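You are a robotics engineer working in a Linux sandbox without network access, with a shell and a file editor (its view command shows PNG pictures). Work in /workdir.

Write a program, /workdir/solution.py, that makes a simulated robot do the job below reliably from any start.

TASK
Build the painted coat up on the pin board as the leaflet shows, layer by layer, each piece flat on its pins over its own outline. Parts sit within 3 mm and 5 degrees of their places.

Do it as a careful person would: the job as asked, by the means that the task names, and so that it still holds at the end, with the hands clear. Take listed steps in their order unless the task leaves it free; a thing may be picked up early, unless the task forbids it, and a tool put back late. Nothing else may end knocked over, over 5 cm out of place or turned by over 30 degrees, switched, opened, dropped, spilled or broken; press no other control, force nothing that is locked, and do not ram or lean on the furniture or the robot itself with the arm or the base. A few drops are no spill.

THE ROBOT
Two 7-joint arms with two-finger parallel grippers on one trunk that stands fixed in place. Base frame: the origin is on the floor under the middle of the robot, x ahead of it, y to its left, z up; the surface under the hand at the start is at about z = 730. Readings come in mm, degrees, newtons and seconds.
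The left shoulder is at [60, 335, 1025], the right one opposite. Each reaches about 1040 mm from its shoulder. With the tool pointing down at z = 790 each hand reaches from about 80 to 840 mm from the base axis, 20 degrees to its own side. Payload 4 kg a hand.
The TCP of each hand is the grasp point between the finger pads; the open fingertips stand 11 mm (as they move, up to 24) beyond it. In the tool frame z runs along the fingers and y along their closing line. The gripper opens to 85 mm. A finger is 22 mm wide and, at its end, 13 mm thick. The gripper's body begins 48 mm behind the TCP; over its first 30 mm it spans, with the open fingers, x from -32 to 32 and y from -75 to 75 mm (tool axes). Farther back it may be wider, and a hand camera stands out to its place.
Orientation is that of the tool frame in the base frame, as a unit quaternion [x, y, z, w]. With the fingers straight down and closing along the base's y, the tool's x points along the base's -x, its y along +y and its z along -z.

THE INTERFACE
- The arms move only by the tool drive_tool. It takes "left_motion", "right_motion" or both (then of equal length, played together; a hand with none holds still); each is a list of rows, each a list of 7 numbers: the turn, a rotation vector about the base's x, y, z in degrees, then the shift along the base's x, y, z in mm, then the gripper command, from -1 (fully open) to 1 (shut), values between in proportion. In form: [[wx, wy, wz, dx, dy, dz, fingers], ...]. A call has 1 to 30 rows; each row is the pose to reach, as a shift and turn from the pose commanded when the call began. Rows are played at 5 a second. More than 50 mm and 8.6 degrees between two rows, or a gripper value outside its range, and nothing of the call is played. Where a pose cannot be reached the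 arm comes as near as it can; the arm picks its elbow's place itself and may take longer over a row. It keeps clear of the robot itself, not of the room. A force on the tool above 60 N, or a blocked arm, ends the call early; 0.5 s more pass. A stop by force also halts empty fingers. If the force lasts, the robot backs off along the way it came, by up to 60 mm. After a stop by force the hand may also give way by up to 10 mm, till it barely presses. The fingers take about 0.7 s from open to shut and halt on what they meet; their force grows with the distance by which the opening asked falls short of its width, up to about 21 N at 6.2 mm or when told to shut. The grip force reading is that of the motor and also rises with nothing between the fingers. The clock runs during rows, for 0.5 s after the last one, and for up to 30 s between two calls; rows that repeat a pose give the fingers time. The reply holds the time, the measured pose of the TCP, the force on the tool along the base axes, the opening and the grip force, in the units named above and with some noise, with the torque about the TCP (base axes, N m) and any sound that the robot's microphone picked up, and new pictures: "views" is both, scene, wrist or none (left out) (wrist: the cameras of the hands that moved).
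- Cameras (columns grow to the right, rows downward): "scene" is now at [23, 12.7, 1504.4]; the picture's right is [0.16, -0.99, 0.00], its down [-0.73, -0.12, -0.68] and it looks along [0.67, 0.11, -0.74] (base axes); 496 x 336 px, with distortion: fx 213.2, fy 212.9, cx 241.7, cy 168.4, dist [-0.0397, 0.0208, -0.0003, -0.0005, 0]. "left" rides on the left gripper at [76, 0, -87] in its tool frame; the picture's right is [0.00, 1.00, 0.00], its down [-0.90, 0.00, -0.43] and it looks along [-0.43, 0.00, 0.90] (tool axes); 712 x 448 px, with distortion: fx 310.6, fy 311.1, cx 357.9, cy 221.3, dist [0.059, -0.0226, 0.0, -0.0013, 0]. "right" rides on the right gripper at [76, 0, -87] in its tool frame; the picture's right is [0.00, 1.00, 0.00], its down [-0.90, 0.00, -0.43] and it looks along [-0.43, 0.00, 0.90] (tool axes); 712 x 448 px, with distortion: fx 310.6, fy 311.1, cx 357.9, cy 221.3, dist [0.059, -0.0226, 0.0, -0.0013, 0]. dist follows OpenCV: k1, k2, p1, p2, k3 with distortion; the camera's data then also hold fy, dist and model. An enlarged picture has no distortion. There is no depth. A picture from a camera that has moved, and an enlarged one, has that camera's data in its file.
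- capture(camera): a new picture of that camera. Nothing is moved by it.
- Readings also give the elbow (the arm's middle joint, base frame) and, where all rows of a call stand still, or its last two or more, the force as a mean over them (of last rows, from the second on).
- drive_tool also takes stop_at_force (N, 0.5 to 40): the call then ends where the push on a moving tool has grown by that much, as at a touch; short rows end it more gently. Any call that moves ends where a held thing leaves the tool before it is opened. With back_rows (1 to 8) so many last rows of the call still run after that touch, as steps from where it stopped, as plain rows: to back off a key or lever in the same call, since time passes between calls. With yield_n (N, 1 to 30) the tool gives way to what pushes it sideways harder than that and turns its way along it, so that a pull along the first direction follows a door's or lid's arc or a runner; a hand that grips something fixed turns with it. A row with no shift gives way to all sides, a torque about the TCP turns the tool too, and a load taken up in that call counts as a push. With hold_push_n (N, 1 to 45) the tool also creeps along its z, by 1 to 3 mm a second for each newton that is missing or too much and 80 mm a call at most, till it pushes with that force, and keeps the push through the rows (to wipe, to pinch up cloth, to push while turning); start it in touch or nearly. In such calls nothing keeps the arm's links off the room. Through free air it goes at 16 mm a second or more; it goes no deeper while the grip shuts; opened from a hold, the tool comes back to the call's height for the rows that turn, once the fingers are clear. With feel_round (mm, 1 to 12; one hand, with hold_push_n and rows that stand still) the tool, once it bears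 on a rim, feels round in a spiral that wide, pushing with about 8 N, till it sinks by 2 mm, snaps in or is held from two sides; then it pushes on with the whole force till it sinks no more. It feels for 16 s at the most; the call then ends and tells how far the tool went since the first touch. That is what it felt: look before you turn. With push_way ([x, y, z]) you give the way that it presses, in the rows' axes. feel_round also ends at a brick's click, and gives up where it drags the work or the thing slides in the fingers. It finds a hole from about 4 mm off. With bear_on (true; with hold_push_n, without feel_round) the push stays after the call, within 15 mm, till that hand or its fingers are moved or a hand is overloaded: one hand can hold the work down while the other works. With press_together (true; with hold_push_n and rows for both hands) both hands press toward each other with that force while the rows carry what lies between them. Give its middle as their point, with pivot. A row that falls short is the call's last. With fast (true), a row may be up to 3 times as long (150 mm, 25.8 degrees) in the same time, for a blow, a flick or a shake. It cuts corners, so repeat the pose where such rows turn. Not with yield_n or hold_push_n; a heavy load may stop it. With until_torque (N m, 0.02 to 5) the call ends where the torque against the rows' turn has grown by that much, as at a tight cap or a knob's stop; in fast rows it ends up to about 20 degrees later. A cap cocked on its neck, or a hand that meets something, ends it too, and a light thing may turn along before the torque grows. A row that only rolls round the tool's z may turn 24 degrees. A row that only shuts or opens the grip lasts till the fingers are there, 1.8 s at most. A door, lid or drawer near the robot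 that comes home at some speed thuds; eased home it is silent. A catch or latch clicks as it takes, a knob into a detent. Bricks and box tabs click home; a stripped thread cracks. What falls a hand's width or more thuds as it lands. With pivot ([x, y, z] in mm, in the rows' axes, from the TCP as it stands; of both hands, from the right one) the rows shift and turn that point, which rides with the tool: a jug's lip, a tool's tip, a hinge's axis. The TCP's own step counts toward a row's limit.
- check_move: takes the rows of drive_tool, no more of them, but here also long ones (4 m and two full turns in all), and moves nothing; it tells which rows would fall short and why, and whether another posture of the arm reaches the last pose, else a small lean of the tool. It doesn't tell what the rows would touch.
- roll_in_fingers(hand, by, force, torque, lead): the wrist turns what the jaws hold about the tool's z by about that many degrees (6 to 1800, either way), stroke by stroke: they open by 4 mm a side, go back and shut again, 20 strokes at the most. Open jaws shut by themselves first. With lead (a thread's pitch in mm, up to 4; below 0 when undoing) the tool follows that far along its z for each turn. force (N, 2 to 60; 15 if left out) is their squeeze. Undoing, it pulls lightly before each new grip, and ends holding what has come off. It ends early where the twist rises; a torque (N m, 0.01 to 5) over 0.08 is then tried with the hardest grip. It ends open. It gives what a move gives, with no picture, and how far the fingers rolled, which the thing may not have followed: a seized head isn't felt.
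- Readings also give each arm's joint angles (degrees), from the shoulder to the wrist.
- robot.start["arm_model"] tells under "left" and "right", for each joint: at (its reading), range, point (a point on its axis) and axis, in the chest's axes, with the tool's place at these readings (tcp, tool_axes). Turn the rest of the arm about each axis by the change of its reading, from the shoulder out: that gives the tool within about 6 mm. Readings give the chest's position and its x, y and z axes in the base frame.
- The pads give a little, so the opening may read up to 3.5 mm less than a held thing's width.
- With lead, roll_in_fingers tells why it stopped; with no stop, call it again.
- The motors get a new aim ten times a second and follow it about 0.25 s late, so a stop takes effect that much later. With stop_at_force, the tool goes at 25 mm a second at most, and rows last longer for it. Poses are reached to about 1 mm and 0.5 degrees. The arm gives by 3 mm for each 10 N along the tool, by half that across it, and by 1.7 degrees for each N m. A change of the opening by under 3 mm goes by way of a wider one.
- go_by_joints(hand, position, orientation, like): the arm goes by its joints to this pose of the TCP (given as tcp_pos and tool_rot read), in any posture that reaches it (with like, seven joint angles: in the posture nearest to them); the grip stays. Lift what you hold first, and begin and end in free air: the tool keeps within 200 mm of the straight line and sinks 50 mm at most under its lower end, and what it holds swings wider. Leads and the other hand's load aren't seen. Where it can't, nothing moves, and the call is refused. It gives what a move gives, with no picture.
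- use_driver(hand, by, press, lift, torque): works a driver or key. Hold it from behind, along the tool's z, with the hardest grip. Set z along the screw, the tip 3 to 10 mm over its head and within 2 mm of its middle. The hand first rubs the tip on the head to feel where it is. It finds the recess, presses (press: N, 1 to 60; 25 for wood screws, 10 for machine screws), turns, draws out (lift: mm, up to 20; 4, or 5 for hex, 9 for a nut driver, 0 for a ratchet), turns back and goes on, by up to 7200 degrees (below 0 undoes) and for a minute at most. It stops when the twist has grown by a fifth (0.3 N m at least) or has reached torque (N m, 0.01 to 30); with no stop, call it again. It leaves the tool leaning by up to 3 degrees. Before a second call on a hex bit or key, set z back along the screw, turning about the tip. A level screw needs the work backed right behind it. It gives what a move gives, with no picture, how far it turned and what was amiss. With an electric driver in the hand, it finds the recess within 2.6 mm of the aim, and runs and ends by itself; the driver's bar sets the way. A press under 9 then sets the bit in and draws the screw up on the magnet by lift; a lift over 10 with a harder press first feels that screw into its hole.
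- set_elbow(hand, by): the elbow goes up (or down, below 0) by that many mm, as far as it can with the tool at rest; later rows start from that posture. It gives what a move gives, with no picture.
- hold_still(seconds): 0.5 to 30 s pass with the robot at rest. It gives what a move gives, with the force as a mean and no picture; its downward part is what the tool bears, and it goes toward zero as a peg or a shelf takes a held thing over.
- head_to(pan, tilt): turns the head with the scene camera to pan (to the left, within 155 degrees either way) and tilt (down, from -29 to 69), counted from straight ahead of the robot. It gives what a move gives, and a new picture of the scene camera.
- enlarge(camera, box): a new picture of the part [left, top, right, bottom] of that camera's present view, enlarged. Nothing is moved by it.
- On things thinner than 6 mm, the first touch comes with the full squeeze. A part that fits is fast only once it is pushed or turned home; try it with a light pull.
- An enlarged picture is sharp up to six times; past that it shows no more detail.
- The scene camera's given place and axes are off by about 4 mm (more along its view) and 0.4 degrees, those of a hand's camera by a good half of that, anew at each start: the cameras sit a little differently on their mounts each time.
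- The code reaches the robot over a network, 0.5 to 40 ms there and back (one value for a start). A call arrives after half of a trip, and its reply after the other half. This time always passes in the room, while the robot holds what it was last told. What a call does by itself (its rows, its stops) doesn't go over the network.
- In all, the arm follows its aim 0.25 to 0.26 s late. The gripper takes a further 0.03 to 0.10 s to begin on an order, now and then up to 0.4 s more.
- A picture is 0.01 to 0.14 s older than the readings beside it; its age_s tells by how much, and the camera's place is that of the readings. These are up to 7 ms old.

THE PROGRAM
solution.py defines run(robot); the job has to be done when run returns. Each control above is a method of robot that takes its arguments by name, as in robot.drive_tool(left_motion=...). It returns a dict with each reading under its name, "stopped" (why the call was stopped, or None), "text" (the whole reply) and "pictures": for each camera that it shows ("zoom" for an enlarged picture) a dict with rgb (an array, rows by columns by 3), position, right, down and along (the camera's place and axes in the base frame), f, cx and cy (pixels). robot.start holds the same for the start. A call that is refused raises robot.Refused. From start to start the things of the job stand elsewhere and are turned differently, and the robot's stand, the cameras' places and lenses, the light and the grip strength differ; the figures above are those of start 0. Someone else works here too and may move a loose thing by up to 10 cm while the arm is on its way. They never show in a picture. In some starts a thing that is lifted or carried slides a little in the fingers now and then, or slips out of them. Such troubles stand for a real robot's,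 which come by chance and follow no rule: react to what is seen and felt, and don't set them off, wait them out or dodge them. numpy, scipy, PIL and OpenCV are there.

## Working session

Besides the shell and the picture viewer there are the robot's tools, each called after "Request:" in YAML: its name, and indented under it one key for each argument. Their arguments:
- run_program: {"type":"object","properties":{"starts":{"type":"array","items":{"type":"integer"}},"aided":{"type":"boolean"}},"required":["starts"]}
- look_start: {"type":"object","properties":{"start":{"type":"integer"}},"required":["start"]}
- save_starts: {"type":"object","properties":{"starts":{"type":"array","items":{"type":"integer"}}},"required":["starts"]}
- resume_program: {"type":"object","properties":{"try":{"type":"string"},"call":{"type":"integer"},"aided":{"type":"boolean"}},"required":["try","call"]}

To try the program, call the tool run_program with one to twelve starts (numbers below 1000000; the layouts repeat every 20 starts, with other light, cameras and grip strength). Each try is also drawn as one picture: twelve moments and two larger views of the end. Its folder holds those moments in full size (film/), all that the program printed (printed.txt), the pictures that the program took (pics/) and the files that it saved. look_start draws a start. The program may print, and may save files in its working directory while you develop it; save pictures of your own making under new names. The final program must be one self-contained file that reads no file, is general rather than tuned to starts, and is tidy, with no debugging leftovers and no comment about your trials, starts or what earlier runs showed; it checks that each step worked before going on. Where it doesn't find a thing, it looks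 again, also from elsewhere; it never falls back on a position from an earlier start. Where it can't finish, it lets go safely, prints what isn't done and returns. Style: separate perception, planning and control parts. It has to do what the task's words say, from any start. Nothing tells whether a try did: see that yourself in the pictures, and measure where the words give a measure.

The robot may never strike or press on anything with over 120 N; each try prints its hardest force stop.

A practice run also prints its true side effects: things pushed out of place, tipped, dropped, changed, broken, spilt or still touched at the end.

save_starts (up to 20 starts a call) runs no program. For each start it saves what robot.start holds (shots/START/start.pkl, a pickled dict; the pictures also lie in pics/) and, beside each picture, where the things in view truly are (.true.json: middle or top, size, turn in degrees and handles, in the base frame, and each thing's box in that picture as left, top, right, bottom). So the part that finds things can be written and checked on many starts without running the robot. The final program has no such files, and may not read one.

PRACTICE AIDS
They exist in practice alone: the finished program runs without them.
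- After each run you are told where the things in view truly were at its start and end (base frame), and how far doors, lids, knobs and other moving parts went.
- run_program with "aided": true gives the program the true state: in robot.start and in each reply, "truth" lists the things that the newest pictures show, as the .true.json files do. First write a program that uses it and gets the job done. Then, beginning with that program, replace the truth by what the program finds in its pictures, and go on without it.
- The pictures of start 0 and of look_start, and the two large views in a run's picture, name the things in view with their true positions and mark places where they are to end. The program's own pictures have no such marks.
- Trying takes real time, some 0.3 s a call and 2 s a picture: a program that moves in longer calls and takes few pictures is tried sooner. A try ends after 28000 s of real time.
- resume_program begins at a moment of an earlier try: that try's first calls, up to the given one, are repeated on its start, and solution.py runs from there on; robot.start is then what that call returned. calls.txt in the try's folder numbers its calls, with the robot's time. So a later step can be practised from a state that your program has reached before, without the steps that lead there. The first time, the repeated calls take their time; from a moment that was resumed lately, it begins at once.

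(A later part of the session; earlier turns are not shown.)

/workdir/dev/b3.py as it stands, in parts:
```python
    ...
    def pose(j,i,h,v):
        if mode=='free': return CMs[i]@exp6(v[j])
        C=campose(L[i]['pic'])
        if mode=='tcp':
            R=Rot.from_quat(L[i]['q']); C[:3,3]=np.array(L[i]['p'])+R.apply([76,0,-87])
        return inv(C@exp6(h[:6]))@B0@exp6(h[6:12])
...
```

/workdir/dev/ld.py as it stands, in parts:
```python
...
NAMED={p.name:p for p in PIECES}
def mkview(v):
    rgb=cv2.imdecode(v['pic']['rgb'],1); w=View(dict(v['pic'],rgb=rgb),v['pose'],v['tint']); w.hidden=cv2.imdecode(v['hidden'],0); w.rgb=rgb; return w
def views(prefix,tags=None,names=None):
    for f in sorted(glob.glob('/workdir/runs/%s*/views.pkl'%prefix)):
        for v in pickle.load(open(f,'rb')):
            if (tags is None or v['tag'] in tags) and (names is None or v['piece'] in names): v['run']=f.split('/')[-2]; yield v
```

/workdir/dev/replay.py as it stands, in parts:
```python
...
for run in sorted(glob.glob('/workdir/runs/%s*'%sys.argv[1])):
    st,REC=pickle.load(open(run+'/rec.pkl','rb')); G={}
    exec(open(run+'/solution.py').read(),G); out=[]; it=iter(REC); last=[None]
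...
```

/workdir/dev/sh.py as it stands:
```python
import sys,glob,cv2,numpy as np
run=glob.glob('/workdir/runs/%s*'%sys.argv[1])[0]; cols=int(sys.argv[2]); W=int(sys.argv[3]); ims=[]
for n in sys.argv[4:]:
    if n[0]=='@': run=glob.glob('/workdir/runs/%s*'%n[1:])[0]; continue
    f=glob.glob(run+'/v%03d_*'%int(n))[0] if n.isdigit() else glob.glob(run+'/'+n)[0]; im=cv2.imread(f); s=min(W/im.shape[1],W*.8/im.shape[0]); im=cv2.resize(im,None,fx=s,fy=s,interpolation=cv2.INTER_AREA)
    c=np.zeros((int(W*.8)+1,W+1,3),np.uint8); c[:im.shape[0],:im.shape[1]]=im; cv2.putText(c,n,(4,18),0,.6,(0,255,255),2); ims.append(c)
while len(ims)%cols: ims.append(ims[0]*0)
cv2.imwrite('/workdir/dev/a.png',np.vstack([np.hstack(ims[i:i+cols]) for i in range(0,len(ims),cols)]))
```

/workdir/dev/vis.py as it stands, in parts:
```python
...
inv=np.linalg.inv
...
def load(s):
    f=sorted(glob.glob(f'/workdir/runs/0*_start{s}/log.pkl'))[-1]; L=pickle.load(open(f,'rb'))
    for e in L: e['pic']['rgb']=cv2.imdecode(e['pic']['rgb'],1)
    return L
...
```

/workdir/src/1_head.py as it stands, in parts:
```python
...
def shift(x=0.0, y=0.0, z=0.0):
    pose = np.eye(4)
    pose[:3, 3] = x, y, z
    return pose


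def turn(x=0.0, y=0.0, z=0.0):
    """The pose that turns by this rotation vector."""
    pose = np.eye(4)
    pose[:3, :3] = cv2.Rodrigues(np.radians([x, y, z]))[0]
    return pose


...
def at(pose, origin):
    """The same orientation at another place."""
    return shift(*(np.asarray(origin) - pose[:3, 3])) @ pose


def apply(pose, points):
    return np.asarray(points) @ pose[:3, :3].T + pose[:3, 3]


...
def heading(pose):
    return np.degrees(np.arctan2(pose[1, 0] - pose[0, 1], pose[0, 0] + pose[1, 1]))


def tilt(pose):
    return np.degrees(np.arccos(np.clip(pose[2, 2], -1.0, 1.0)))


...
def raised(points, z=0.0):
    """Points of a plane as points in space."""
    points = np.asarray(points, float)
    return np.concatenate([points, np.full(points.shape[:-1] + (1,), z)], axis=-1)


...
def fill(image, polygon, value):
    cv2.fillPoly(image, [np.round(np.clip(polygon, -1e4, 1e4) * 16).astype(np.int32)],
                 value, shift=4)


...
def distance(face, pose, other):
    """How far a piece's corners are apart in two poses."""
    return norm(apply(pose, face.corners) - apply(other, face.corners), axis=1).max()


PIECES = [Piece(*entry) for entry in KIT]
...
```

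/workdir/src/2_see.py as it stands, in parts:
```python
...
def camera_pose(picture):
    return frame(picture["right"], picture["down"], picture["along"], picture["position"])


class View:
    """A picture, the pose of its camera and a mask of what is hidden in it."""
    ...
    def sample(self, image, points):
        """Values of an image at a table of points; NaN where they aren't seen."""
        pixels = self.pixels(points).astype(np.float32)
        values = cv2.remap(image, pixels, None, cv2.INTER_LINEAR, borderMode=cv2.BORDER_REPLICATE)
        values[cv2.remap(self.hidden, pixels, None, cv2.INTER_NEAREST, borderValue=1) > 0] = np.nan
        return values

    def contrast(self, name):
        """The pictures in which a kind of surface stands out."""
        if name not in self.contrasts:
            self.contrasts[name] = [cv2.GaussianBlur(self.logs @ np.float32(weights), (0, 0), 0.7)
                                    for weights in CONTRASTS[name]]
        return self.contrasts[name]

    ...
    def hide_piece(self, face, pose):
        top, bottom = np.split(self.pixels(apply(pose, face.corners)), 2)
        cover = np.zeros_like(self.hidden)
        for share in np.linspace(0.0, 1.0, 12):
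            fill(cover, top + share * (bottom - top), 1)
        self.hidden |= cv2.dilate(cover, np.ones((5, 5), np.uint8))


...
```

View /workdir/start0/pics/000_scene.png

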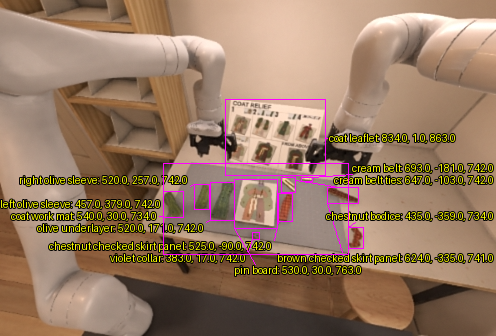

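```bash
cd /workdir; grep -n "DROPPED" -A42 runs/019_start37/log.txt | cut -c1-230 | sed -n 1,130p
```

```text
16:[45] DROPPED left sleeve 123.46
17-[45] TROUBLE left sleeve dropped for a test
18-[45] ===== left sleeve 1
19-[51] survey {'underlayer': 0.94, 'chestnut skirt panel': 0.92, 'brown skirt panel': 0.92, 'collar': 0.88, 'bodice': 0.88, 'right sleeve': 0.83, 'left sleeve': 0.83, 'belt ties': 0.71, 'belt': 0.43}
20-[53] look_over {'left sleeve': 0.86, 'right sleeve': 0.84}
21-[54]       steadied 0.91 0.57 [ 0.44 -0.55  5.86 -8.9  -0.39  1.75]
22-[54]    measure #4 left sleeve q 0.91 seen 1.00 [424.76 251.26 751.92] tilt 8.9
23-[55]       steadied 0.8 0.8 [-0.01  0.03 -0.31 -0.13  0.26  0.01]
24-[55]    measure #5 right sleeve q 0.80 seen 1.00 [363.65 209.62 746.05] tilt 0.0
25-[55] grasp left 44.64 5.0 2.67 [349.74 -16.83 769.59  55.3   -7.29   5.13] [434.4  -45.53 773.08  45.56   0.    -0.  ]
26-[57]       steadied 0.84 0.43 [-2.22 -1.31  5.73 -8.29 -0.27  0.83]
27-[57]    measure #6 left sleeve q 0.84 seen 1.00 [425.7  251.14 751.79] tilt 8.3
28-[58]    settle [-0.04  0.01 -0.83  0.03  0.17  0.14] 0
29-[59]    at grasp [-0.04  0.21 -0.03  0.03  0.17  0.14] 55.0
30-[60]    gripped 44.64 44.3
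31-[61]       steadied 0.86 0.85 [-0.02 -0.    0.02  0.   -0.18 -0.  ]
32-[61]    in_hand #7 left sleeve q 0.85 seen 0.83 [425.99 251.52 751.82] tilt 8.2 [ 0.29  0.38  0.03  0.07 -0.08  0.29] 44.3 
33-[64]       steadied 0.92 0.88 [ 0.28 -0.02 -0.35 -0.13 -0.37  0.01]
34-[64]    in_hand #8 left sleeve q 0.88 seen 0.83 [400.01  22.15 812.81] tilt 0.2 [-0.09  0.27 -0.05  0.02  0.01 -0.02] 44.3 
35-[65]    board #9  q 0.86 seen 0.61 [379.36 -19.28 749.07] tilt 0.0 [-0.12  0.27  0.01  0.   -0.   -0.09]
36-[68]       steadied 0.89 0.88 [ 0.04 -0.   -0.07 -0.13 -0.16 -0.01]
37-[68]    in_hand #10 left sleeve q 0.88 seen 0.83 [400.73  22.56 771.8 ] tilt 0.3 [ 0.4  -0.07 -0.    0.01  0.03  0.05] 44.3 
38-[69]    board #11  q 0.85 seen 0.57 [379.31 -19.45 749.06] tilt 0.0 [-0.05 -0.18  0.    0.   -0.    0.01]
39-[71]    settle [ 0.05 -0.05 -0.69 -0.37 -0.36 -0.15] 2
40-[71]    ready 11.0 0.46
41-[72]       sink [363.88  24.53 778.61]
42-[73]       sink [363.78  24.73 774.91]
43-[74]       sink [363.88  24.53 772.91]
44-[75]       sink [363.88  24.53 772.91]
45-[75]    DOWN left sleeve 0 [ 0.16  0.49 -0.48 -0.24  0.37  0.15]
46-[79]    board #12  q 0.86 seen 0.75 [379.24 -19.29 749.05] tilt 0.0 [-0.07  0.17 -0.01 -0.    0.   -0.02]
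47-[80]    placed #13 left sleeve q 0.90 seen 0.99 [399.89  22.43 756.74] tilt 0.4 [-0.17  0.01 -1.32  0.35 -0.27 -0.04] 1.75
48-[80] ===== right sleeve 0
49-[86] look_over {'underlayer': 0.93, 'right sleeve': 0.87}
50-[87]       steadied 0.96 0.96 [-0.06 -0.01 -0.04 -0.2  -0.23  0.04]
51-[87]    measure #14 right sleeve q 0.96 seen 1.00 [364.45 208.95 746.06] tilt 0.0
52-[87] grasp right 45.22 5.0 1.76 [612.16  62.12 760.99 117.96   0.     0.01] [417.33  40.58 773.   139.36  -0.    -0.  ]
53-[89]       steadied 0.95 0.94 [-0.06 -0.01  0.31 -0.16 -0.45 -0.04]
54-[89]    measure #15 right sleeve q 0.94 seen 1.00 [364.16 209.07 746.06] tilt 0.0
55-[90]    settle [-0.13  0.43  0.59 -0.    0.1  -0.05] 0
56-[91]    at grasp [-0.23 -0.87  0.19 -0.    0.1  -0.05] 55.3
57-[92]    gripped 45.22 44.6
58-[93]       steadied 0.95 0.93 [-0.02 -0.02  0.28  0.01 -0.26 -0.03]
--
60:[97] DROPPED right sleeve 121.94
61-[97] TROUBLE right sleeve dropped for a test
62-[97] ===== right sleeve 1
63-[103] survey {'brown skirt panel': 0.93, 'chestnut skirt panel': 0.92, 'bodice': 0.87, 'underlayer': 0.86, 'collar': 0.86, 'belt ties': 0.72, 'belt': 0.43}
64-[106] scan [389.95 -20.56 737.06] []
65-[108] scan [389.76 209.44 737.05] [(1, 0.47, array([219., 438., 746.]))]
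66-[109]       steadied 0.45 0.07 [ -8.1    4.07  -2.77  26.51 -10.01  -0.66]
67-[109]    measure #17 right sleeve BACK q 0.45 seen 0.47 [231.64 435.23 743.29] tilt 28.3
68-[112] scan [ 390.14 -250.56  737.07] [(1, 0.31, array([329.,   8., 746.]))]
69-[113]       steadied 0.3 0.15 [ 0.92  2.93 -0.99 -8.54  2.29 -0.89]
70-[113]    measure #18 right sleeve BACK q 0.30 seen 0.90 [331.1   12.87 745.07] tilt 8.8
71-[116] scan [389.62 379.44 737.04] [(1, 0.62, array([319., 548., 746.])), (1, 0.59, array([321., 581., 746.]))]
72-[117]       steadied 0.05 0.01 [  1.23 -17.6   -0.1  -44.57 -17.72   0.84]
73-[117]    measure #19 right sleeve BACK q 0.05 seen 0.77 [319.46 548.65 745.96] tilt 48.0
74-[118]       steadied 0.06 0.04 [ -1.24   2.82   1.53 -14.07 -24.04   2.62]
75-[118]    measure #20 right sleeve BACK q 0.06 seen 0.86 [316.43 581.   747.6 ] tilt 27.9
76-[121] scan [ 390.28 -420.56  737.08] []
77-[121] TROUBLE right sleeve it was not found
78-[121] ===== right sleeve 2
79-[127] survey {'brown skirt panel': 0.92, 'chestnut skirt panel': 0.92, 'bodice': 0.87, 'collar': 0.87, 'underlayer': 0.86, 'belt ties': 0.71, 'belt': 0.42}
80-[129] scan [389.95 -20.56 737.06] [(0, 0.39, array([395., -62., 746.])), (0, 0.33, array([408., -47., 782.]))]
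81-[130]       steadied 0.54 0.46 [ 0.95  0.26  0.45  0.39  2.07 -0.8 ]
82-[130]    measure #21 right sleeve q 0.46 seen 1.00 [394.41 -62.11 746.07] tilt 0.0
83-[131]       steadied 0.38 0.45 [  1.22  11.42  32.36  16.24 -15.09  10.6 ]
84-[131]    measure #22 right sleeve q 0.38 seen 1.00 [395.94 -50.57 778.43] tilt 22.1
85-[133] scan [389.76 209.44 737.05] []
86-[136] scan [ 390.14 -250.56  737.07] []
87-[139] scan [389.62 379.44 737.04] [(1, 0.59, array([320., 458., 746.])), (1, 0.58, array([278., 449., 746.]))]
88-[140]       steadied 0.24 0.15 [ 10.81   3.76   0.43   7.15 -41.75  -2.41]
89-[140]    measure #23 right sleeve BACK q 0.24 seen 1.00 [319.34 453.37 746.49] tilt 42.4
90-[141]       steadied 0.18 0.16 [-3.23 -0.34  0.98 -2.48 -4.52 -0.17]
91-[141]    measure #24 right sleeve BACK q 0.18 seen 0.97 [276.69 447.83 747.04] tilt 5.2
92-[144] scan [ 390.28 -420.56  737.08] []
93-[144] TROUBLE right sleeve it was not found
94-[144] ===== right sleeve 3
95-[150] survey {'brown skirt panel': 0.92, 'chestnut skirt panel': 0.92, 'bodice': 0.87, 'collar': 0.87, 'underlayer': 0.86, 'belt ties': 0.71, 'belt': 0.42}
96-[152] scan [389.95 -20.56 737.06] []
97-[154] scan [389.76 209.44 737.05] [(1, 0.55, array([345., 447., 746.])), (1, 0.54, array([381., 422., 746.]))]
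98-[155]       steadied 0.09 0.02 [  1.23  -9.55  -3.35 -12.04 -34.28  -1.75]
99-[155]    measure #25 right sleeve BACK q 0.09 seen 0.97 [346.83 440.24 742.71] tilt 36.3
100-[156]       steadied 0.28 0.02 [  1.41  -0.73   1.33 -27.63   7.15   2.7 ]
101-[156]    measure #26 right sleeve BACK q 0.28 seen 0.89 [381.11 423.01 747.39] tilt 28.5
102-[159] scan [ 390.14 -250.56  737.07] []
```

```bash
cd /workdir; ls runs/019_start37 | head -20; ls runs/019_start37/pics | head -80 | tr '\n' ' '; grep -n "DROPPED" -A14 runs/019_start21/log.txt | cut -c1-230 | tail -16; cat runs/019_start37/calls.txt | sed -n 95,112p | cut -c1-150
```

```text
calls.txt
film
film.png
log.txt
pics
printed.txt
rec.pkl
solution.py
v001_measure.jpg
v002_measure.jpg
v003_in_hand.jpg
v004_measure.jpg
v005_measure.jpg
v006_measure.jpg
v007_in_hand.jpg
v008_in_hand.jpg
v009_board.jpg
v010_in_hand.jpg
v011_board.jpg
v012_board.jpg
000_left.json 000_left.png 000_right.json 000_right.png 000_scene.json 000_scene.png 006_scene.json 006_scene.png 007_zoom.json 007_zoom.png 008_zoom.json 008_zoom.png 009_zoom.json 009_zoom.png 013_zoom.json 013_zoom.png 016_zoom.json 016_zoom.png 018_zoom.json 018_zoom.png 021_zoom.json 021_zoom.png 026_zoom.json 026_zoom.png 028_zoom.json 028_zoom.png 031_zoom.json 031_zoom.png 033_zoom.json 033_zoom.png 041_left.json 041_left.png 042_zoom.json 042_zoom.png 045_zoom.json 045_zoom.png 055_zoom.json 055_zoom.png 064_scene.json 064_scene.png 065_zoom.json 065_zoom.png 066_zoom.json 066_zoom.png 067_zoom.json 067_zoom.png 070_left.json 070_left.png 071_zoom.json 071_zoom.png 072_zoom.json 072_zoom.png 074_zoom.json 074_zoom.png 079_zoom.json 079_zoom.png 083_zoom.json 083_zoom.png 084_zoom.json 084_zoom.png 087_zoom.json 087_zoom.png 088_zoom.json 088_zoom.png 100_zoom.json 100_zoom.png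 101_zoom.json 101_zoom.png 109_right.json 109_right.png 110_zoom.json 110_zoom.png 112_zoom.json 112_zoom.png 117_zoom.json 117_zoom.png 125_scene.json 125_scene.png 126_zoom.json 126_zoom.png --
59:[90] DROPPED right sleeve 96.37
60-[90] TROUBLE right sleeve dropped for a test
61-[90] ===== right sleeve 1
62-[96] survey {'brown skirt panel': 0.92, 'chestnut skirt panel': 0.9, 'underlayer': 0.88, 'collar': 0.86, 'bodice': 0.82, 'belt': 0.7, 'belt ties': 0.61}
63-[98] scan [490.48 -20.73 738.02] [(1, 0.64, array([281., 192., 747.])), (1, 0.63, array([286., 126., 747.])), (1, 0.64, array([319.,  90., 783.])), (1, 0.53, array([ 318., -134.,  783.]))]
64-[99]       steadied 0.38 0.28 [ 4.85 -7.86  3.81  8.11 -4.85 -8.99]
65-[99]    measure #17 right sleeve BACK q 0.38 seen 0.82 [275.23 190.73 750.84] tilt 9.4
66-[100]       steadied 0.36 0.09 [ 42.96 -22.49  38.41   2.31  -3.05  -8.14]
67-[100]    measure #18 right sleeve BACK q 0.36 seen 0.79 [312.87  86.51 785.43] tilt 3.8
68-[101]       steadied 0.32 0.14 [ 9.8  -1.85  3.67  7.75 14.26 -6.92]
69-[101]    measure #19 right sleeve BACK q 0.32 seen 0.85 [276.29 120.46 750.7 ] tilt 16.2
70-[102]       steadied 0.43 0.16 [42.19  0.66 37.8  -3.44 -2.54 -1.37]
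71-[102]    measure #20 right sleeve BACK q 0.43 seen 0.63 [ 311.52 -136.67  784.83] tilt 4.3
72-[105] scan [490.57 209.27 738.01] [(1, 0.5, array([280., 221., 747.])), (1, 0.46, array([284., 254., 747.]))]
73-[106]       steadied 0.35 0.1 [ 4.05 -2.86  2.92 -3.75 39.99  0.35]
95 200.5 s drive_tool
96 203.5 s drive_tool
97 204.6 s drive_tool
98 205.4 s drive_tool
99 210.4 s drive_tool
100 211.4 s head_to
101 211.5 s enlarge
102 211.6 s enlarge
103 211.6 s enlarge
104 220.2 s drive_tool
105 221.5 s drive_tool
106 221.5 s capture
107 224.5 s drive_tool
108 224.6 s capture
109 225.0 s enlarge
110 233.3 s drive_tool
111 236.8 s drive_tool
112 236.9 s capture
```

```bash
cd /workdir; cat > dev/rp.py <<'E'
# usage: rp.py RUN cols width call1 call2 ... : raw pictures of recorded calls -> dev/a.png
import sys,glob,pickle,cv2,numpy as np
run=glob.glob('/workdir/runs/%s*'%sys.argv[1])[0]; cols=int(sys.argv[2]); W=int(sys.argv[3]); ims=[]
R=pickle.load(open(run+'/rec.pkl','rb'))[1]
for n in sys.argv[4:]:
    if n[0]=='@': run=glob.glob('/workdir/runs/%s*'%n[1:])[0]; R=pickle.load(open(run+'/rec.pkl','rb'))[1]; continue
    im=cv2.imdecode(list(R[int(n)-1][2]['pictures'].values())[0]['rgb'],1)[...,::-1]; s=min(W/im.shape[1],W*.66/im.shape[0]); im=cv2.resize(im,None,fx=s,fy=s,interpolation=cv2.INTER_AREA)
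    c=np.zeros((int(W*.66)+1,W+1,3),np.uint8); c[:im.shape[0],:im.shape[1]]=im; cv2.putText(c,n,(4,18),0,.6,(0,255,255),2); ims.append(c)
while len(ims)%cols: ims.append(ims[0]*0)
cv2.imwrite('/workdir/dev/a.png',np.vstack([np.hstack(ims[i:i+cols]) for i in range(0,len(ims),cols)]))
E
python dev/rp.py 019_start37 2 712 101 106 108 129 @019_start21 98 105
```

```text
(no output)
```

View /workdir/dev/a.png

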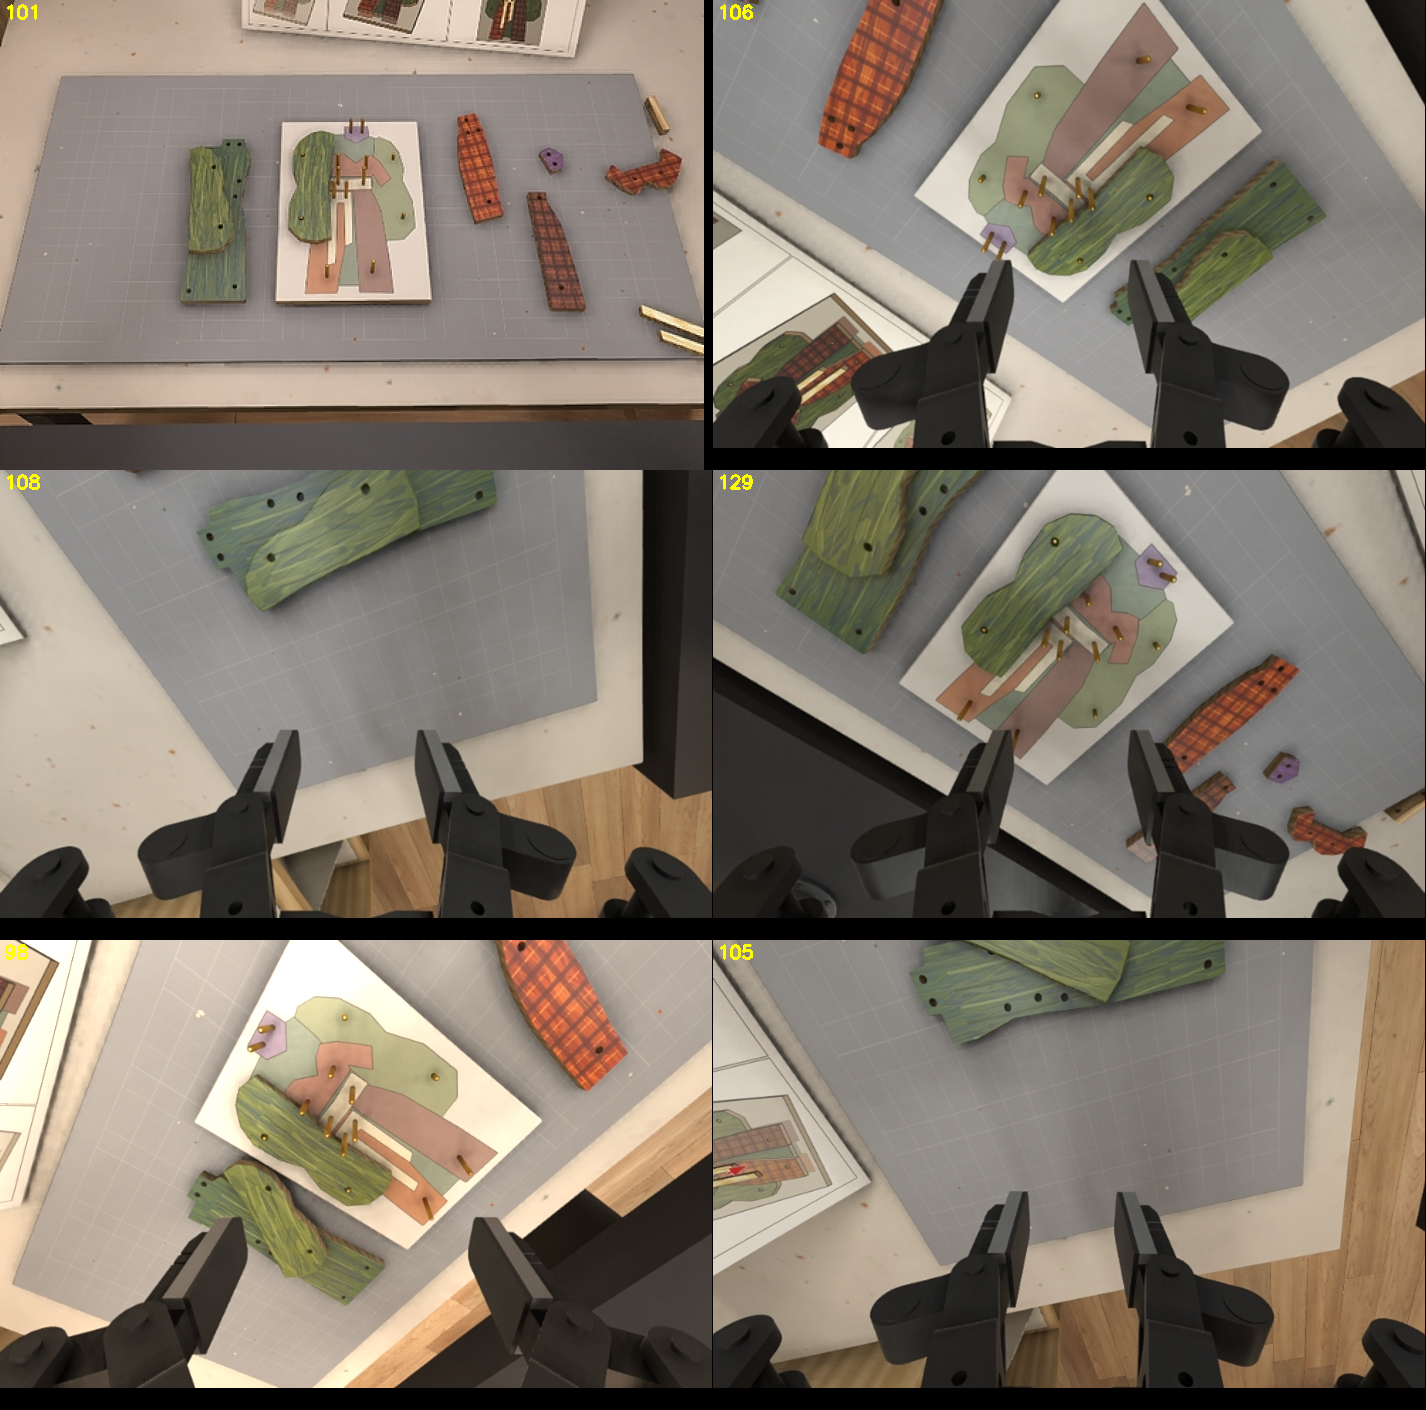

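```bash
cd /workdir; python -c "import cv2;print(cv2.__version__, hasattr(cv2,'SIFT_create'))"; nproc; python dev/sh.py 018_start20 4 480 $(grep -E "measure #" runs/018_start20/log.txt | awk '{print $3}' | tr -d '#' | head -24 | awk 'NR%2==1'); grep -E "measure #" runs/018_start20/log.txt | head -24 | cut -c1-120
```

```text
4.12.0 True
2
[32]    measure #1 left sleeve q 0.95 seen 1.00 [457.22 378.34 746.19] tilt 0.0
[34]    measure #2 left sleeve q 0.95 seen 1.00 [457.16 378.07 746.22] tilt 0.0
[67]    measure #10 right sleeve q 0.94 seen 1.00 [515.27 260.13 746.22] tilt 0.0
[69]    measure #11 right sleeve q 0.94 seen 1.00 [515.35 259.98 746.22] tilt 0.0
[96]    measure #19 underlayer q 0.92 seen 1.00 [512.82 170.44 746.17] tilt 0.0
[98]    measure #20 underlayer q 0.94 seen 1.00 [512.33 170.54 746.19] tilt 0.0
[133]    measure #28 bodice q 0.93 seen 1.00 [ 435.68 -361.73  738.21] tilt 0.0
[135]    measure #29 bodice q 0.96 seen 1.00 [ 435.56 -361.26  738.2 ] tilt 0.0
[164]    measure #37 collar q 0.99 seen 1.00 [381.39  17.42 746.21] tilt 0.0
[166]    measure #38 collar q 1.00 seen 1.00 [381.9   17.8  746.21] tilt 0.0
[203]    measure #47 chestnut skirt panel q 0.89 seen 1.00 [522.43 -90.69 746.21] tilt 0.0
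[205]    measure #48 chestnut skirt panel q 0.93 seen 1.00 [522.69 -90.45 746.21] tilt 0.0
[242]    measure #58 brown skirt panel q 0.93 seen 1.00 [ 627.78 -331.54  745.77] tilt 6.5
[244]    measure #59 brown skirt panel q 0.96 seen 0.75 [ 627.76 -331.14  744.88] tilt 6.4
[274]    measure #67 belt q 1.00 seen 1.00 [ 692.89 -181.03  746.21] tilt 0.0
[276]    measure #68 belt q 0.99 seen 1.00 [ 693.26 -181.    746.22] tilt 0.0
[310]    measure #76 belt ties q 0.96 seen 1.00 [651.56 -96.51 746.21] tilt 0.0
[312]    measure #77 belt ties q 0.99 seen 1.00 [651.4  -96.37 746.21] tilt 0.0
```

View /workdir/dev/a.png

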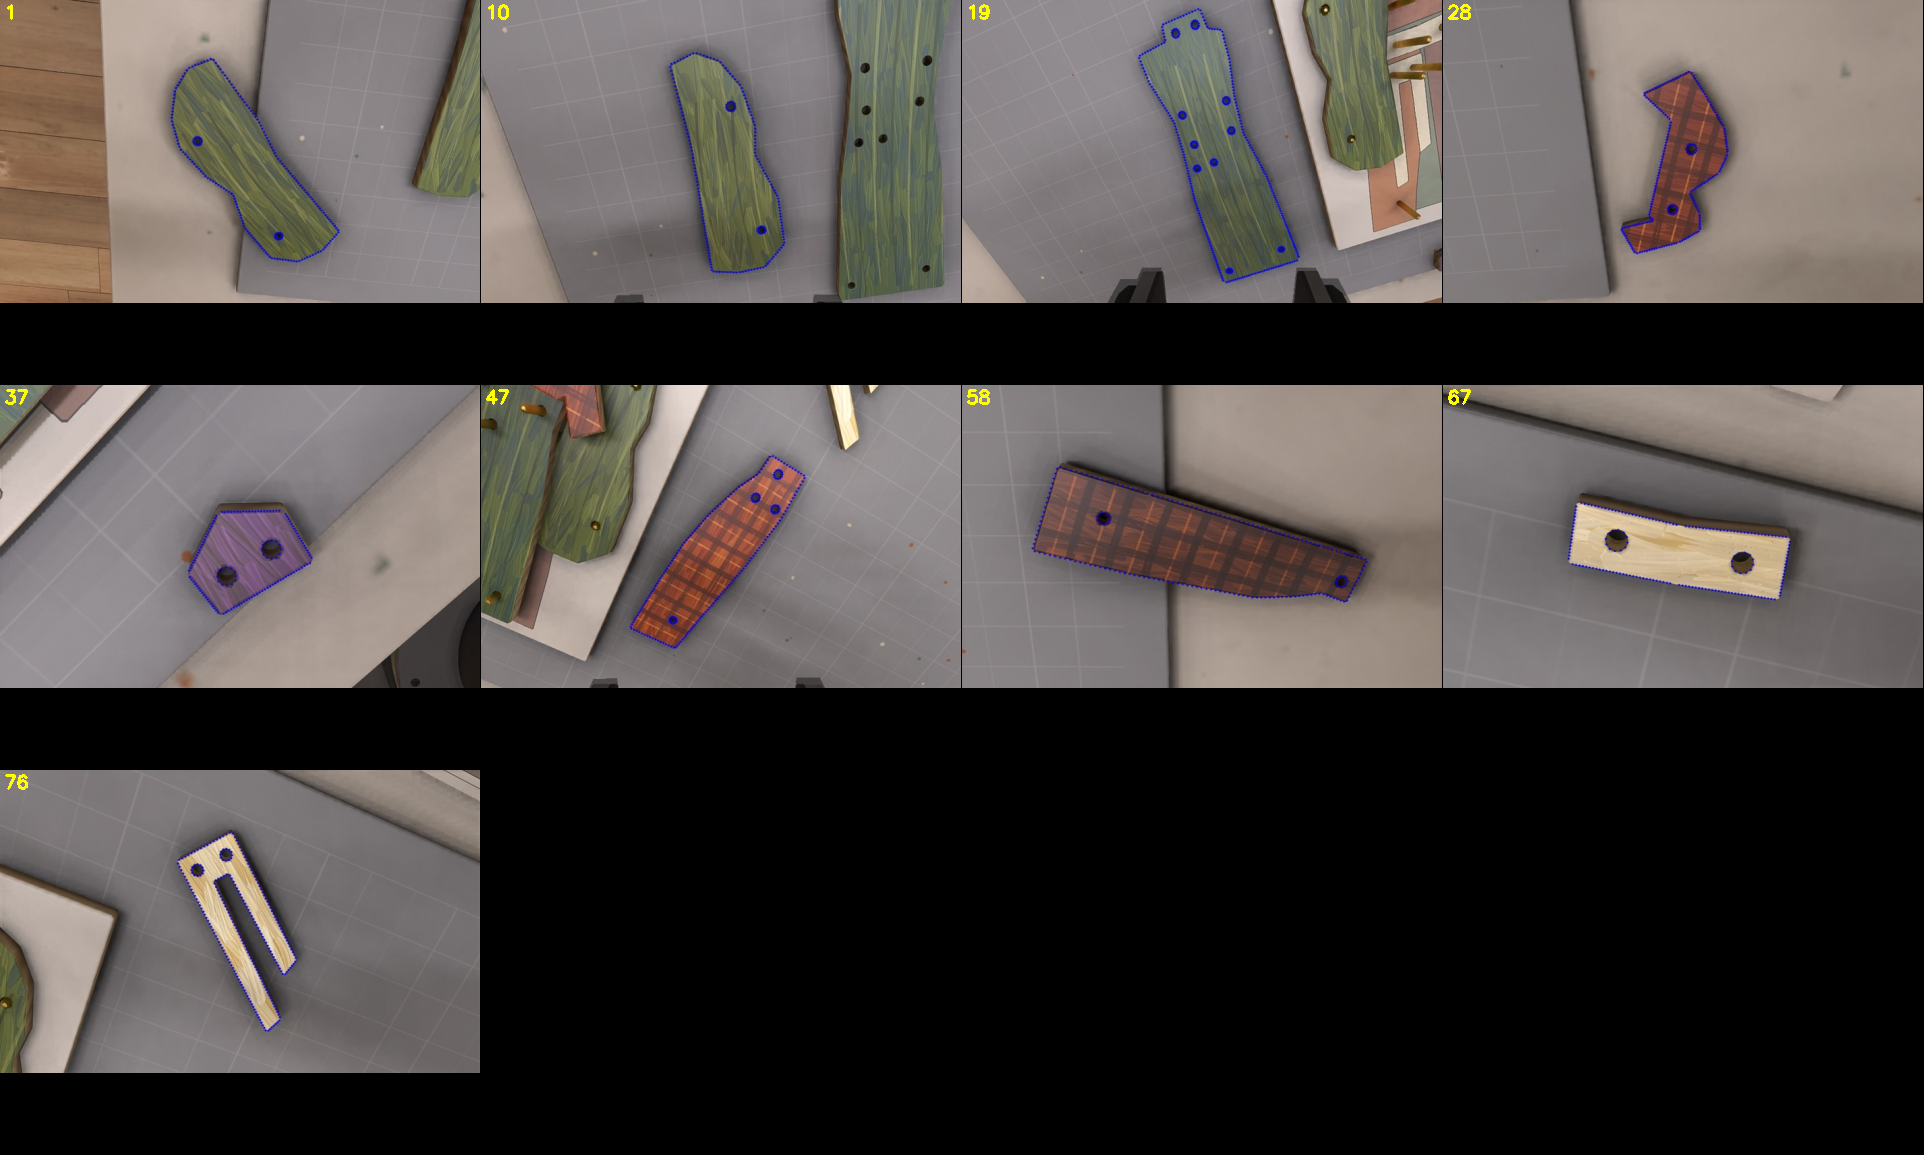

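```bash
cd /workdir/dev; cat > s1.py <<'E'
from ld import *
def marks(view, plane, size, cell, polygon=None):
    xs, ys = (np.arange(-l / 2, l / 2, cell) for l in size)
    pts = raised(np.stack(np.meshgrid(xs, ys), axis=-1))
    g = view.sample(view.logs.mean(-1), apply(plane, pts)); seen=np.isfinite(g); g=np.where(seen,g,np.nanmean(g)).astype(np.float32)
    g = cv2.GaussianBlur(g,(0,0),0.5)
    g = g-cv2.GaussianBlur(g,(0,0),3/cell)
    g = np.uint8(128+127*np.tanh(g/0.2))
    mask=np.uint8(seen)
    if polygon is not None:
        m=np.zeros_like(mask); fill(m,(polygon+np.array(size)/2)/cell,1); mask&=cv2.erode(m,np.ones((7,7),np.uint8))
    k,d=cv2.SIFT_create(contrastThreshold=0.02,edgeThreshold=40).detectAndCompute(g,mask)
    return raised(np.array([p.pt for p in k])*cell-np.array(size)/2),d,g
def recognise(view,T,plane,size,cell):
    P,D,_=T; Q,E,g=marks(view,plane,size,cell)
    m=cv2.BFMatcher().knnMatch(D,E,k=2)
    m=[a for a,b in m if a.distance<0.85*b.distance]
    if len(m)<6: return None,0,len(m),len(Q)
    A=P[[a.queryIdx for a in m]]; B=Q[[a.trainIdx for a in m]]
    Hm,inl=cv2.estimateAffine2D(A[:,:2].copy(),B[:,:2].copy(),ransacReprojThreshold=1.5,maxIters=20000)
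    inl=inl.ravel()>0
    if inl.sum()<6: return None,inl.sum(),len(m),len(Q)
    c=apply(inv(view.pose)@plane,B[inl]); c=c[:,:2]/c[:,2:]
    ok,r,t=cv2.solvePnP(A[inl],c,np.eye(3),None,flags=cv2.SOLVEPNP_SQPNP)
    r,t=cv2.solvePnPRefineLM(A[inl],c,np.eye(3),None,r,t)
    return view.pose@shift(*t.ravel())@turn(*np.degrees(r.ravel())),inl.sum(),len(m),len(Q)
if __name__=='__main__':
  for cell in (0.35,0.5):
    print('cell',cell)
    for run,ns,true in (('019_start37',(101,106,108,129),(388,132)),('019_start21',(94,98,105),(487,95))):
        v=[v for v in views(run,['measure'],['right sleeve']) if v['n']<17 and v['q']>.8][-1]; p=NAMED['right sleeve']
        T=marks(mkview(v),v['fit'],(2*p.radius+6,)*2,cell,p.polygon); print(run,v['n'],len(T[0]))
        R=pickle.load(open('/workdir/runs/%s/rec.pkl'%run,'rb'))[1]
        for n in ns:
            pic=list(R[n-1][2]['pictures'].values())[0]; pic=dict(pic,rgb=cv2.imdecode(pic['rgb'],1)); w=View(pic,camera_pose(pic))
            t=time.time(); pose,*r=recognise(w,T,shift(true[0],true[1]-60,756),(400,400),cell)
            print(n,pic['rgb'].shape,round(pic['f']),r,None if pose is None else (pose[:3,3],round(tilt(pose),1),round(heading(pose),1)),round(time.time()-t,1))
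E
python s1.py
```

```text
cell 0.35
019_start37 15 764
101 (331, 496, 3) 542 [np.int64(5), 44, 5550] None 1.5
106 (448, 712, 3) 311 [np.int64(11), 41, 5706] (array([383.38, 136.7 , 754.45]), np.float64(1.8), np.float64(-85.0)) 1.4
108 (448, 712, 3) 311 [np.int64(72), 121, 3389] (array([382.82, 135.3 , 754.3 ]), np.float64(2.1), np.float64(-84.9)) 1.2
129 (448, 712, 3) 311 [np.int64(58), 114, 5833] (array([379.45, 132.96, 752.67]), np.float64(0.7), np.float64(-84.5)) 1.3
019_start21 15 763
94 (331, 496, 3) 616 [np.int64(15), 58, 3385] (array([490.01,  99.9 , 759.17]), np.float64(1.1), np.float64(-125.3)) 1.0
98 (448, 712, 3) 311 [np.int64(28), 73, 7028] (array([485.42,  98.72, 759.62]), np.float64(2.4), np.float64(-126.3)) 1.1
105 (448, 712, 3) 311 [np.int64(18), 74, 3568] (array([483.  ,  99.99, 769.52]), np.float64(22.0), np.float64(-125.8)) 1.0
cell 0.5
019_start37 15 296
101 (331, 496, 3) 542 [np.int64(13), 32, 5378] (array([391.65, 138.44, 735.26]), np.float64(1.9), np.float64(-84.8)) 0.6
106 (448, 712, 3) 311 [np.int64(10), 29, 5063] (array([383.31, 133.  , 758.11]), np.float64(0.9), np.float64(-84.2)) 0.6
108 (448, 712, 3) 311 [np.int64(57), 70, 2697] (array([382.8 , 135.4 , 754.47]), np.float64(0.2), np.float64(-84.9)) 0.5
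129 (448, 712, 3) 311 [np.int64(30), 50, 4439] (array([379.9 , 132.39, 754.22]), np.float64(0.5), np.float64(-84.5)) 0.6
019_start21 15 340
94 (331, 496, 3) 616 [np.int64(19), 39, 3272] (array([492.96, 100.75, 754.55]), np.float64(1.2), np.float64(-125.3)) 0.4
98 (448, 712, 3) 311 [np.int64(43), 62, 5898] (array([485.19, 100.74, 756.98]), np.float64(0.2), np.float64(-125.1)) 0.6
105 (448, 712, 3) 311 [np.int64(6), 29, 2677] (array([484.14, 100.83, 770.74]), np.float64(19.1), np.float64(-124.1)) 0.5
```

```bash
cd /workdir/dev; cat > s2.py <<'E'
from s1 import *
import collections
for cell in (0.3,0.5):
  print('cell',cell)
  for run in ('018_start20','018_start24'):
    V=list(views(run))
    for p in PIECES:
        M=[v for v in V if v['piece']==p.name and v['tag']=='measure' and v['q']>.8]
        T=marks(mkview(M[0]),M[0]['fit'],(2*p.radius+6,)*2,cell,p.polygon); out=[]
        for v in [v for v in V if v['piece']==p.name and v['n']>M[0]['n'] and v['q']>.5]:
            pose,i,m,q=recognise(mkview(v),T,at(np.eye(4),v['fit'][:3,3]-(5,3,8)),(2*p.radius+40,)*2,cell)
            out.append('%s %d/%s'%(v['tag'][0],i,'-' if pose is None else '%.1f'%distance(p,pose,v['fit'])))
        fp=[]
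        for o in PIECES:
            if o is not p and o.paint==p.paint:
                v=[v for v in V if v['piece']==o.name and v['tag']=='measure' and v['q']>.8][0]
                w=mkview(v); w.hide_piece(p,M[0]['fit'])
                fp.append(int(recognise(w,T,at(np.eye(4),v['fit'][:3,3]),(2*o.radius+10,)*2,cell)[1]))
        print('%-21s %4d'%(p.name,len(T[0])),'  '.join(out),' FP',fp)
E
python s2.py 2>&1 | tail -50
```

```text
cell 0.3
left sleeve           1503 m 723/0.4  i 322/0.5  i 295/0.5  i 349/0.7  p 528/1.2  FP [8, 257]
right sleeve          1272 m 525/0.8  i 251/1.1  i 279/0.6  i 274/0.7  p 482/0.9  FP [8, 6]
underlayer            3032 m 768/0.6  i 463/1.0  i 443/1.0  i 506/1.3  p 529/1.1  FP [17, 9]
bodice                 712 m 376/0.4  i 113/1.1  i 106/1.4  i 96/1.3  p 177/1.0  FP [6, 8]
collar                 103 m 12/1.6  i 5/-  i 7/67.6  i 18/2.7  i 10/27.5  p 31/3.9  FP []
chestnut skirt panel  1656 m 773/0.3  i 506/0.4  i 507/0.5  i 544/0.6  p 672/2.5  p 628/1.8  FP [14, 10]
brown skirt panel     1219 m 350/0.8  i 125/0.8  i 236/1.2  i 254/1.1  p 315/1.7  FP [11, 8]
belt                    61 m 22/7.3  i 5/-  i 4/-  i 7/2.1  p 11/9.1  FP [4]
belt ties              143 m 87/0.7  i 22/1.8  i 24/0.8  i 25/0.5  p 40/1.2  FP [9]
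left sleeve           1507 m 619/0.4  i 339/0.8  i 278/0.9  i 297/0.8  p 564/1.5  FP [11, 25]
right sleeve          1121 m 388/0.6  i 150/1.3  i 163/2.7  i 140/1.0  p 370/1.7  FP [9, 7]
underlayer            1917 m 428/0.5  i 217/1.0  i 258/0.8  p 292/1.6  FP [10, 8]
bodice                 606 m 181/2.4  m 252/1.0  m 263/1.0  i 116/0.8  i 154/1.4  i 113/1.3  p 189/3.0  FP [5, 6]
collar                  92 m 51/0.6  i 10/18.1  i 9/25.5  i 9/12.4  p 18/5.1  FP []
chestnut skirt panel  1120 m 570/0.7  i 268/2.4  i 331/2.3  i 370/0.9  p 435/2.4  p 435/2.6  FP [11, 10]
brown skirt panel      918 m 513/0.2  i 199/0.5  i 163/0.8  i 171/0.6  p 270/1.0  FP [10, 9]
belt                    52 m 21/1.7  m 18/13.6  m 19/3.4  i 5/-  i 11/2.9  i 7/4.9  p 13/9.0  FP [5]
belt ties              152 m 93/0.7  i 25/0.8  i 23/0.6  p 30/2.5  FP [6]
cell 0.5
left sleeve            408 m 201/0.6  i 98/0.5  i 79/0.6  i 92/0.7  p 140/0.9  FP [5, 57]
right sleeve           354 m 123/1.0  i 53/1.3  i 67/0.8  i 55/2.8  p 93/0.9  FP [6, 3]
underlayer             866 m 274/0.8  i 145/1.2  i 153/1.3  i 174/1.4  p 180/1.7  FP [7, 7]
bodice                 180 m 94/1.1  i 25/3.6  i 31/1.3  i 26/1.6  p 43/2.0  FP [3, 6]
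collar                  43 m 0/-  i 4/-  i 4/-  i 0/-  i 5/-  p 14/10.5  FP []
chestnut skirt panel   516 m 252/0.4  i 154/0.4  i 168/0.8  i 167/1.4  p 195/3.3  p 208/2.2  FP [7, 9]
brown skirt panel      338 m 87/0.9  i 28/1.9  i 68/1.3  i 67/1.2  p 70/0.8  FP [6, 6]
belt                    31 m 15/14.3  i 4/-  i 5/-  i 3/-  p 3/-  FP [3]
belt ties               45 m 21/3.1  i 6/5.0  i 8/78.0  i 9/6.1  p 11/4.0  FP [5]
left sleeve            406 m 169/1.4  i 95/1.6  i 79/1.7  i 83/0.8  p 131/1.4  FP [5, 14]
right sleeve           401 m 143/0.6  i 47/1.8  i 60/1.1  i 69/1.1  p 141/2.2  FP [6, 5]
underlayer            1059 m 312/0.9  i 154/1.0  i 163/1.2  p 207/2.3  FP [12, 8]
bodice                 214 m 88/2.1  m 100/0.9  m 114/1.1  i 45/1.1  i 60/1.6  i 48/1.9  p 70/4.9  FP [3, 6]
collar                  29 m 13/12.4  i 3/-  i 0/-  i 0/-  p 6/4.9  FP []
chestnut skirt panel   554 m 310/0.9  i 135/2.4  i 171/2.6  i 184/1.0  p 250/1.7  p 238/2.0  FP [11, 8]
brown skirt panel      451 m 286/0.4  i 127/0.5  i 96/0.7  i 96/0.6  p 148/0.6  FP [7, 9]
belt                    31 m 13/2.5  m 9/9.7  m 13/4.7  i 4/-  i 6/52.2  i 6/126.0  p 7/21.2  FP [0]
belt ties               44 m 24/0.7  i 9/8.7  i 6/5.9  p 11/1.1  FP [4]
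```

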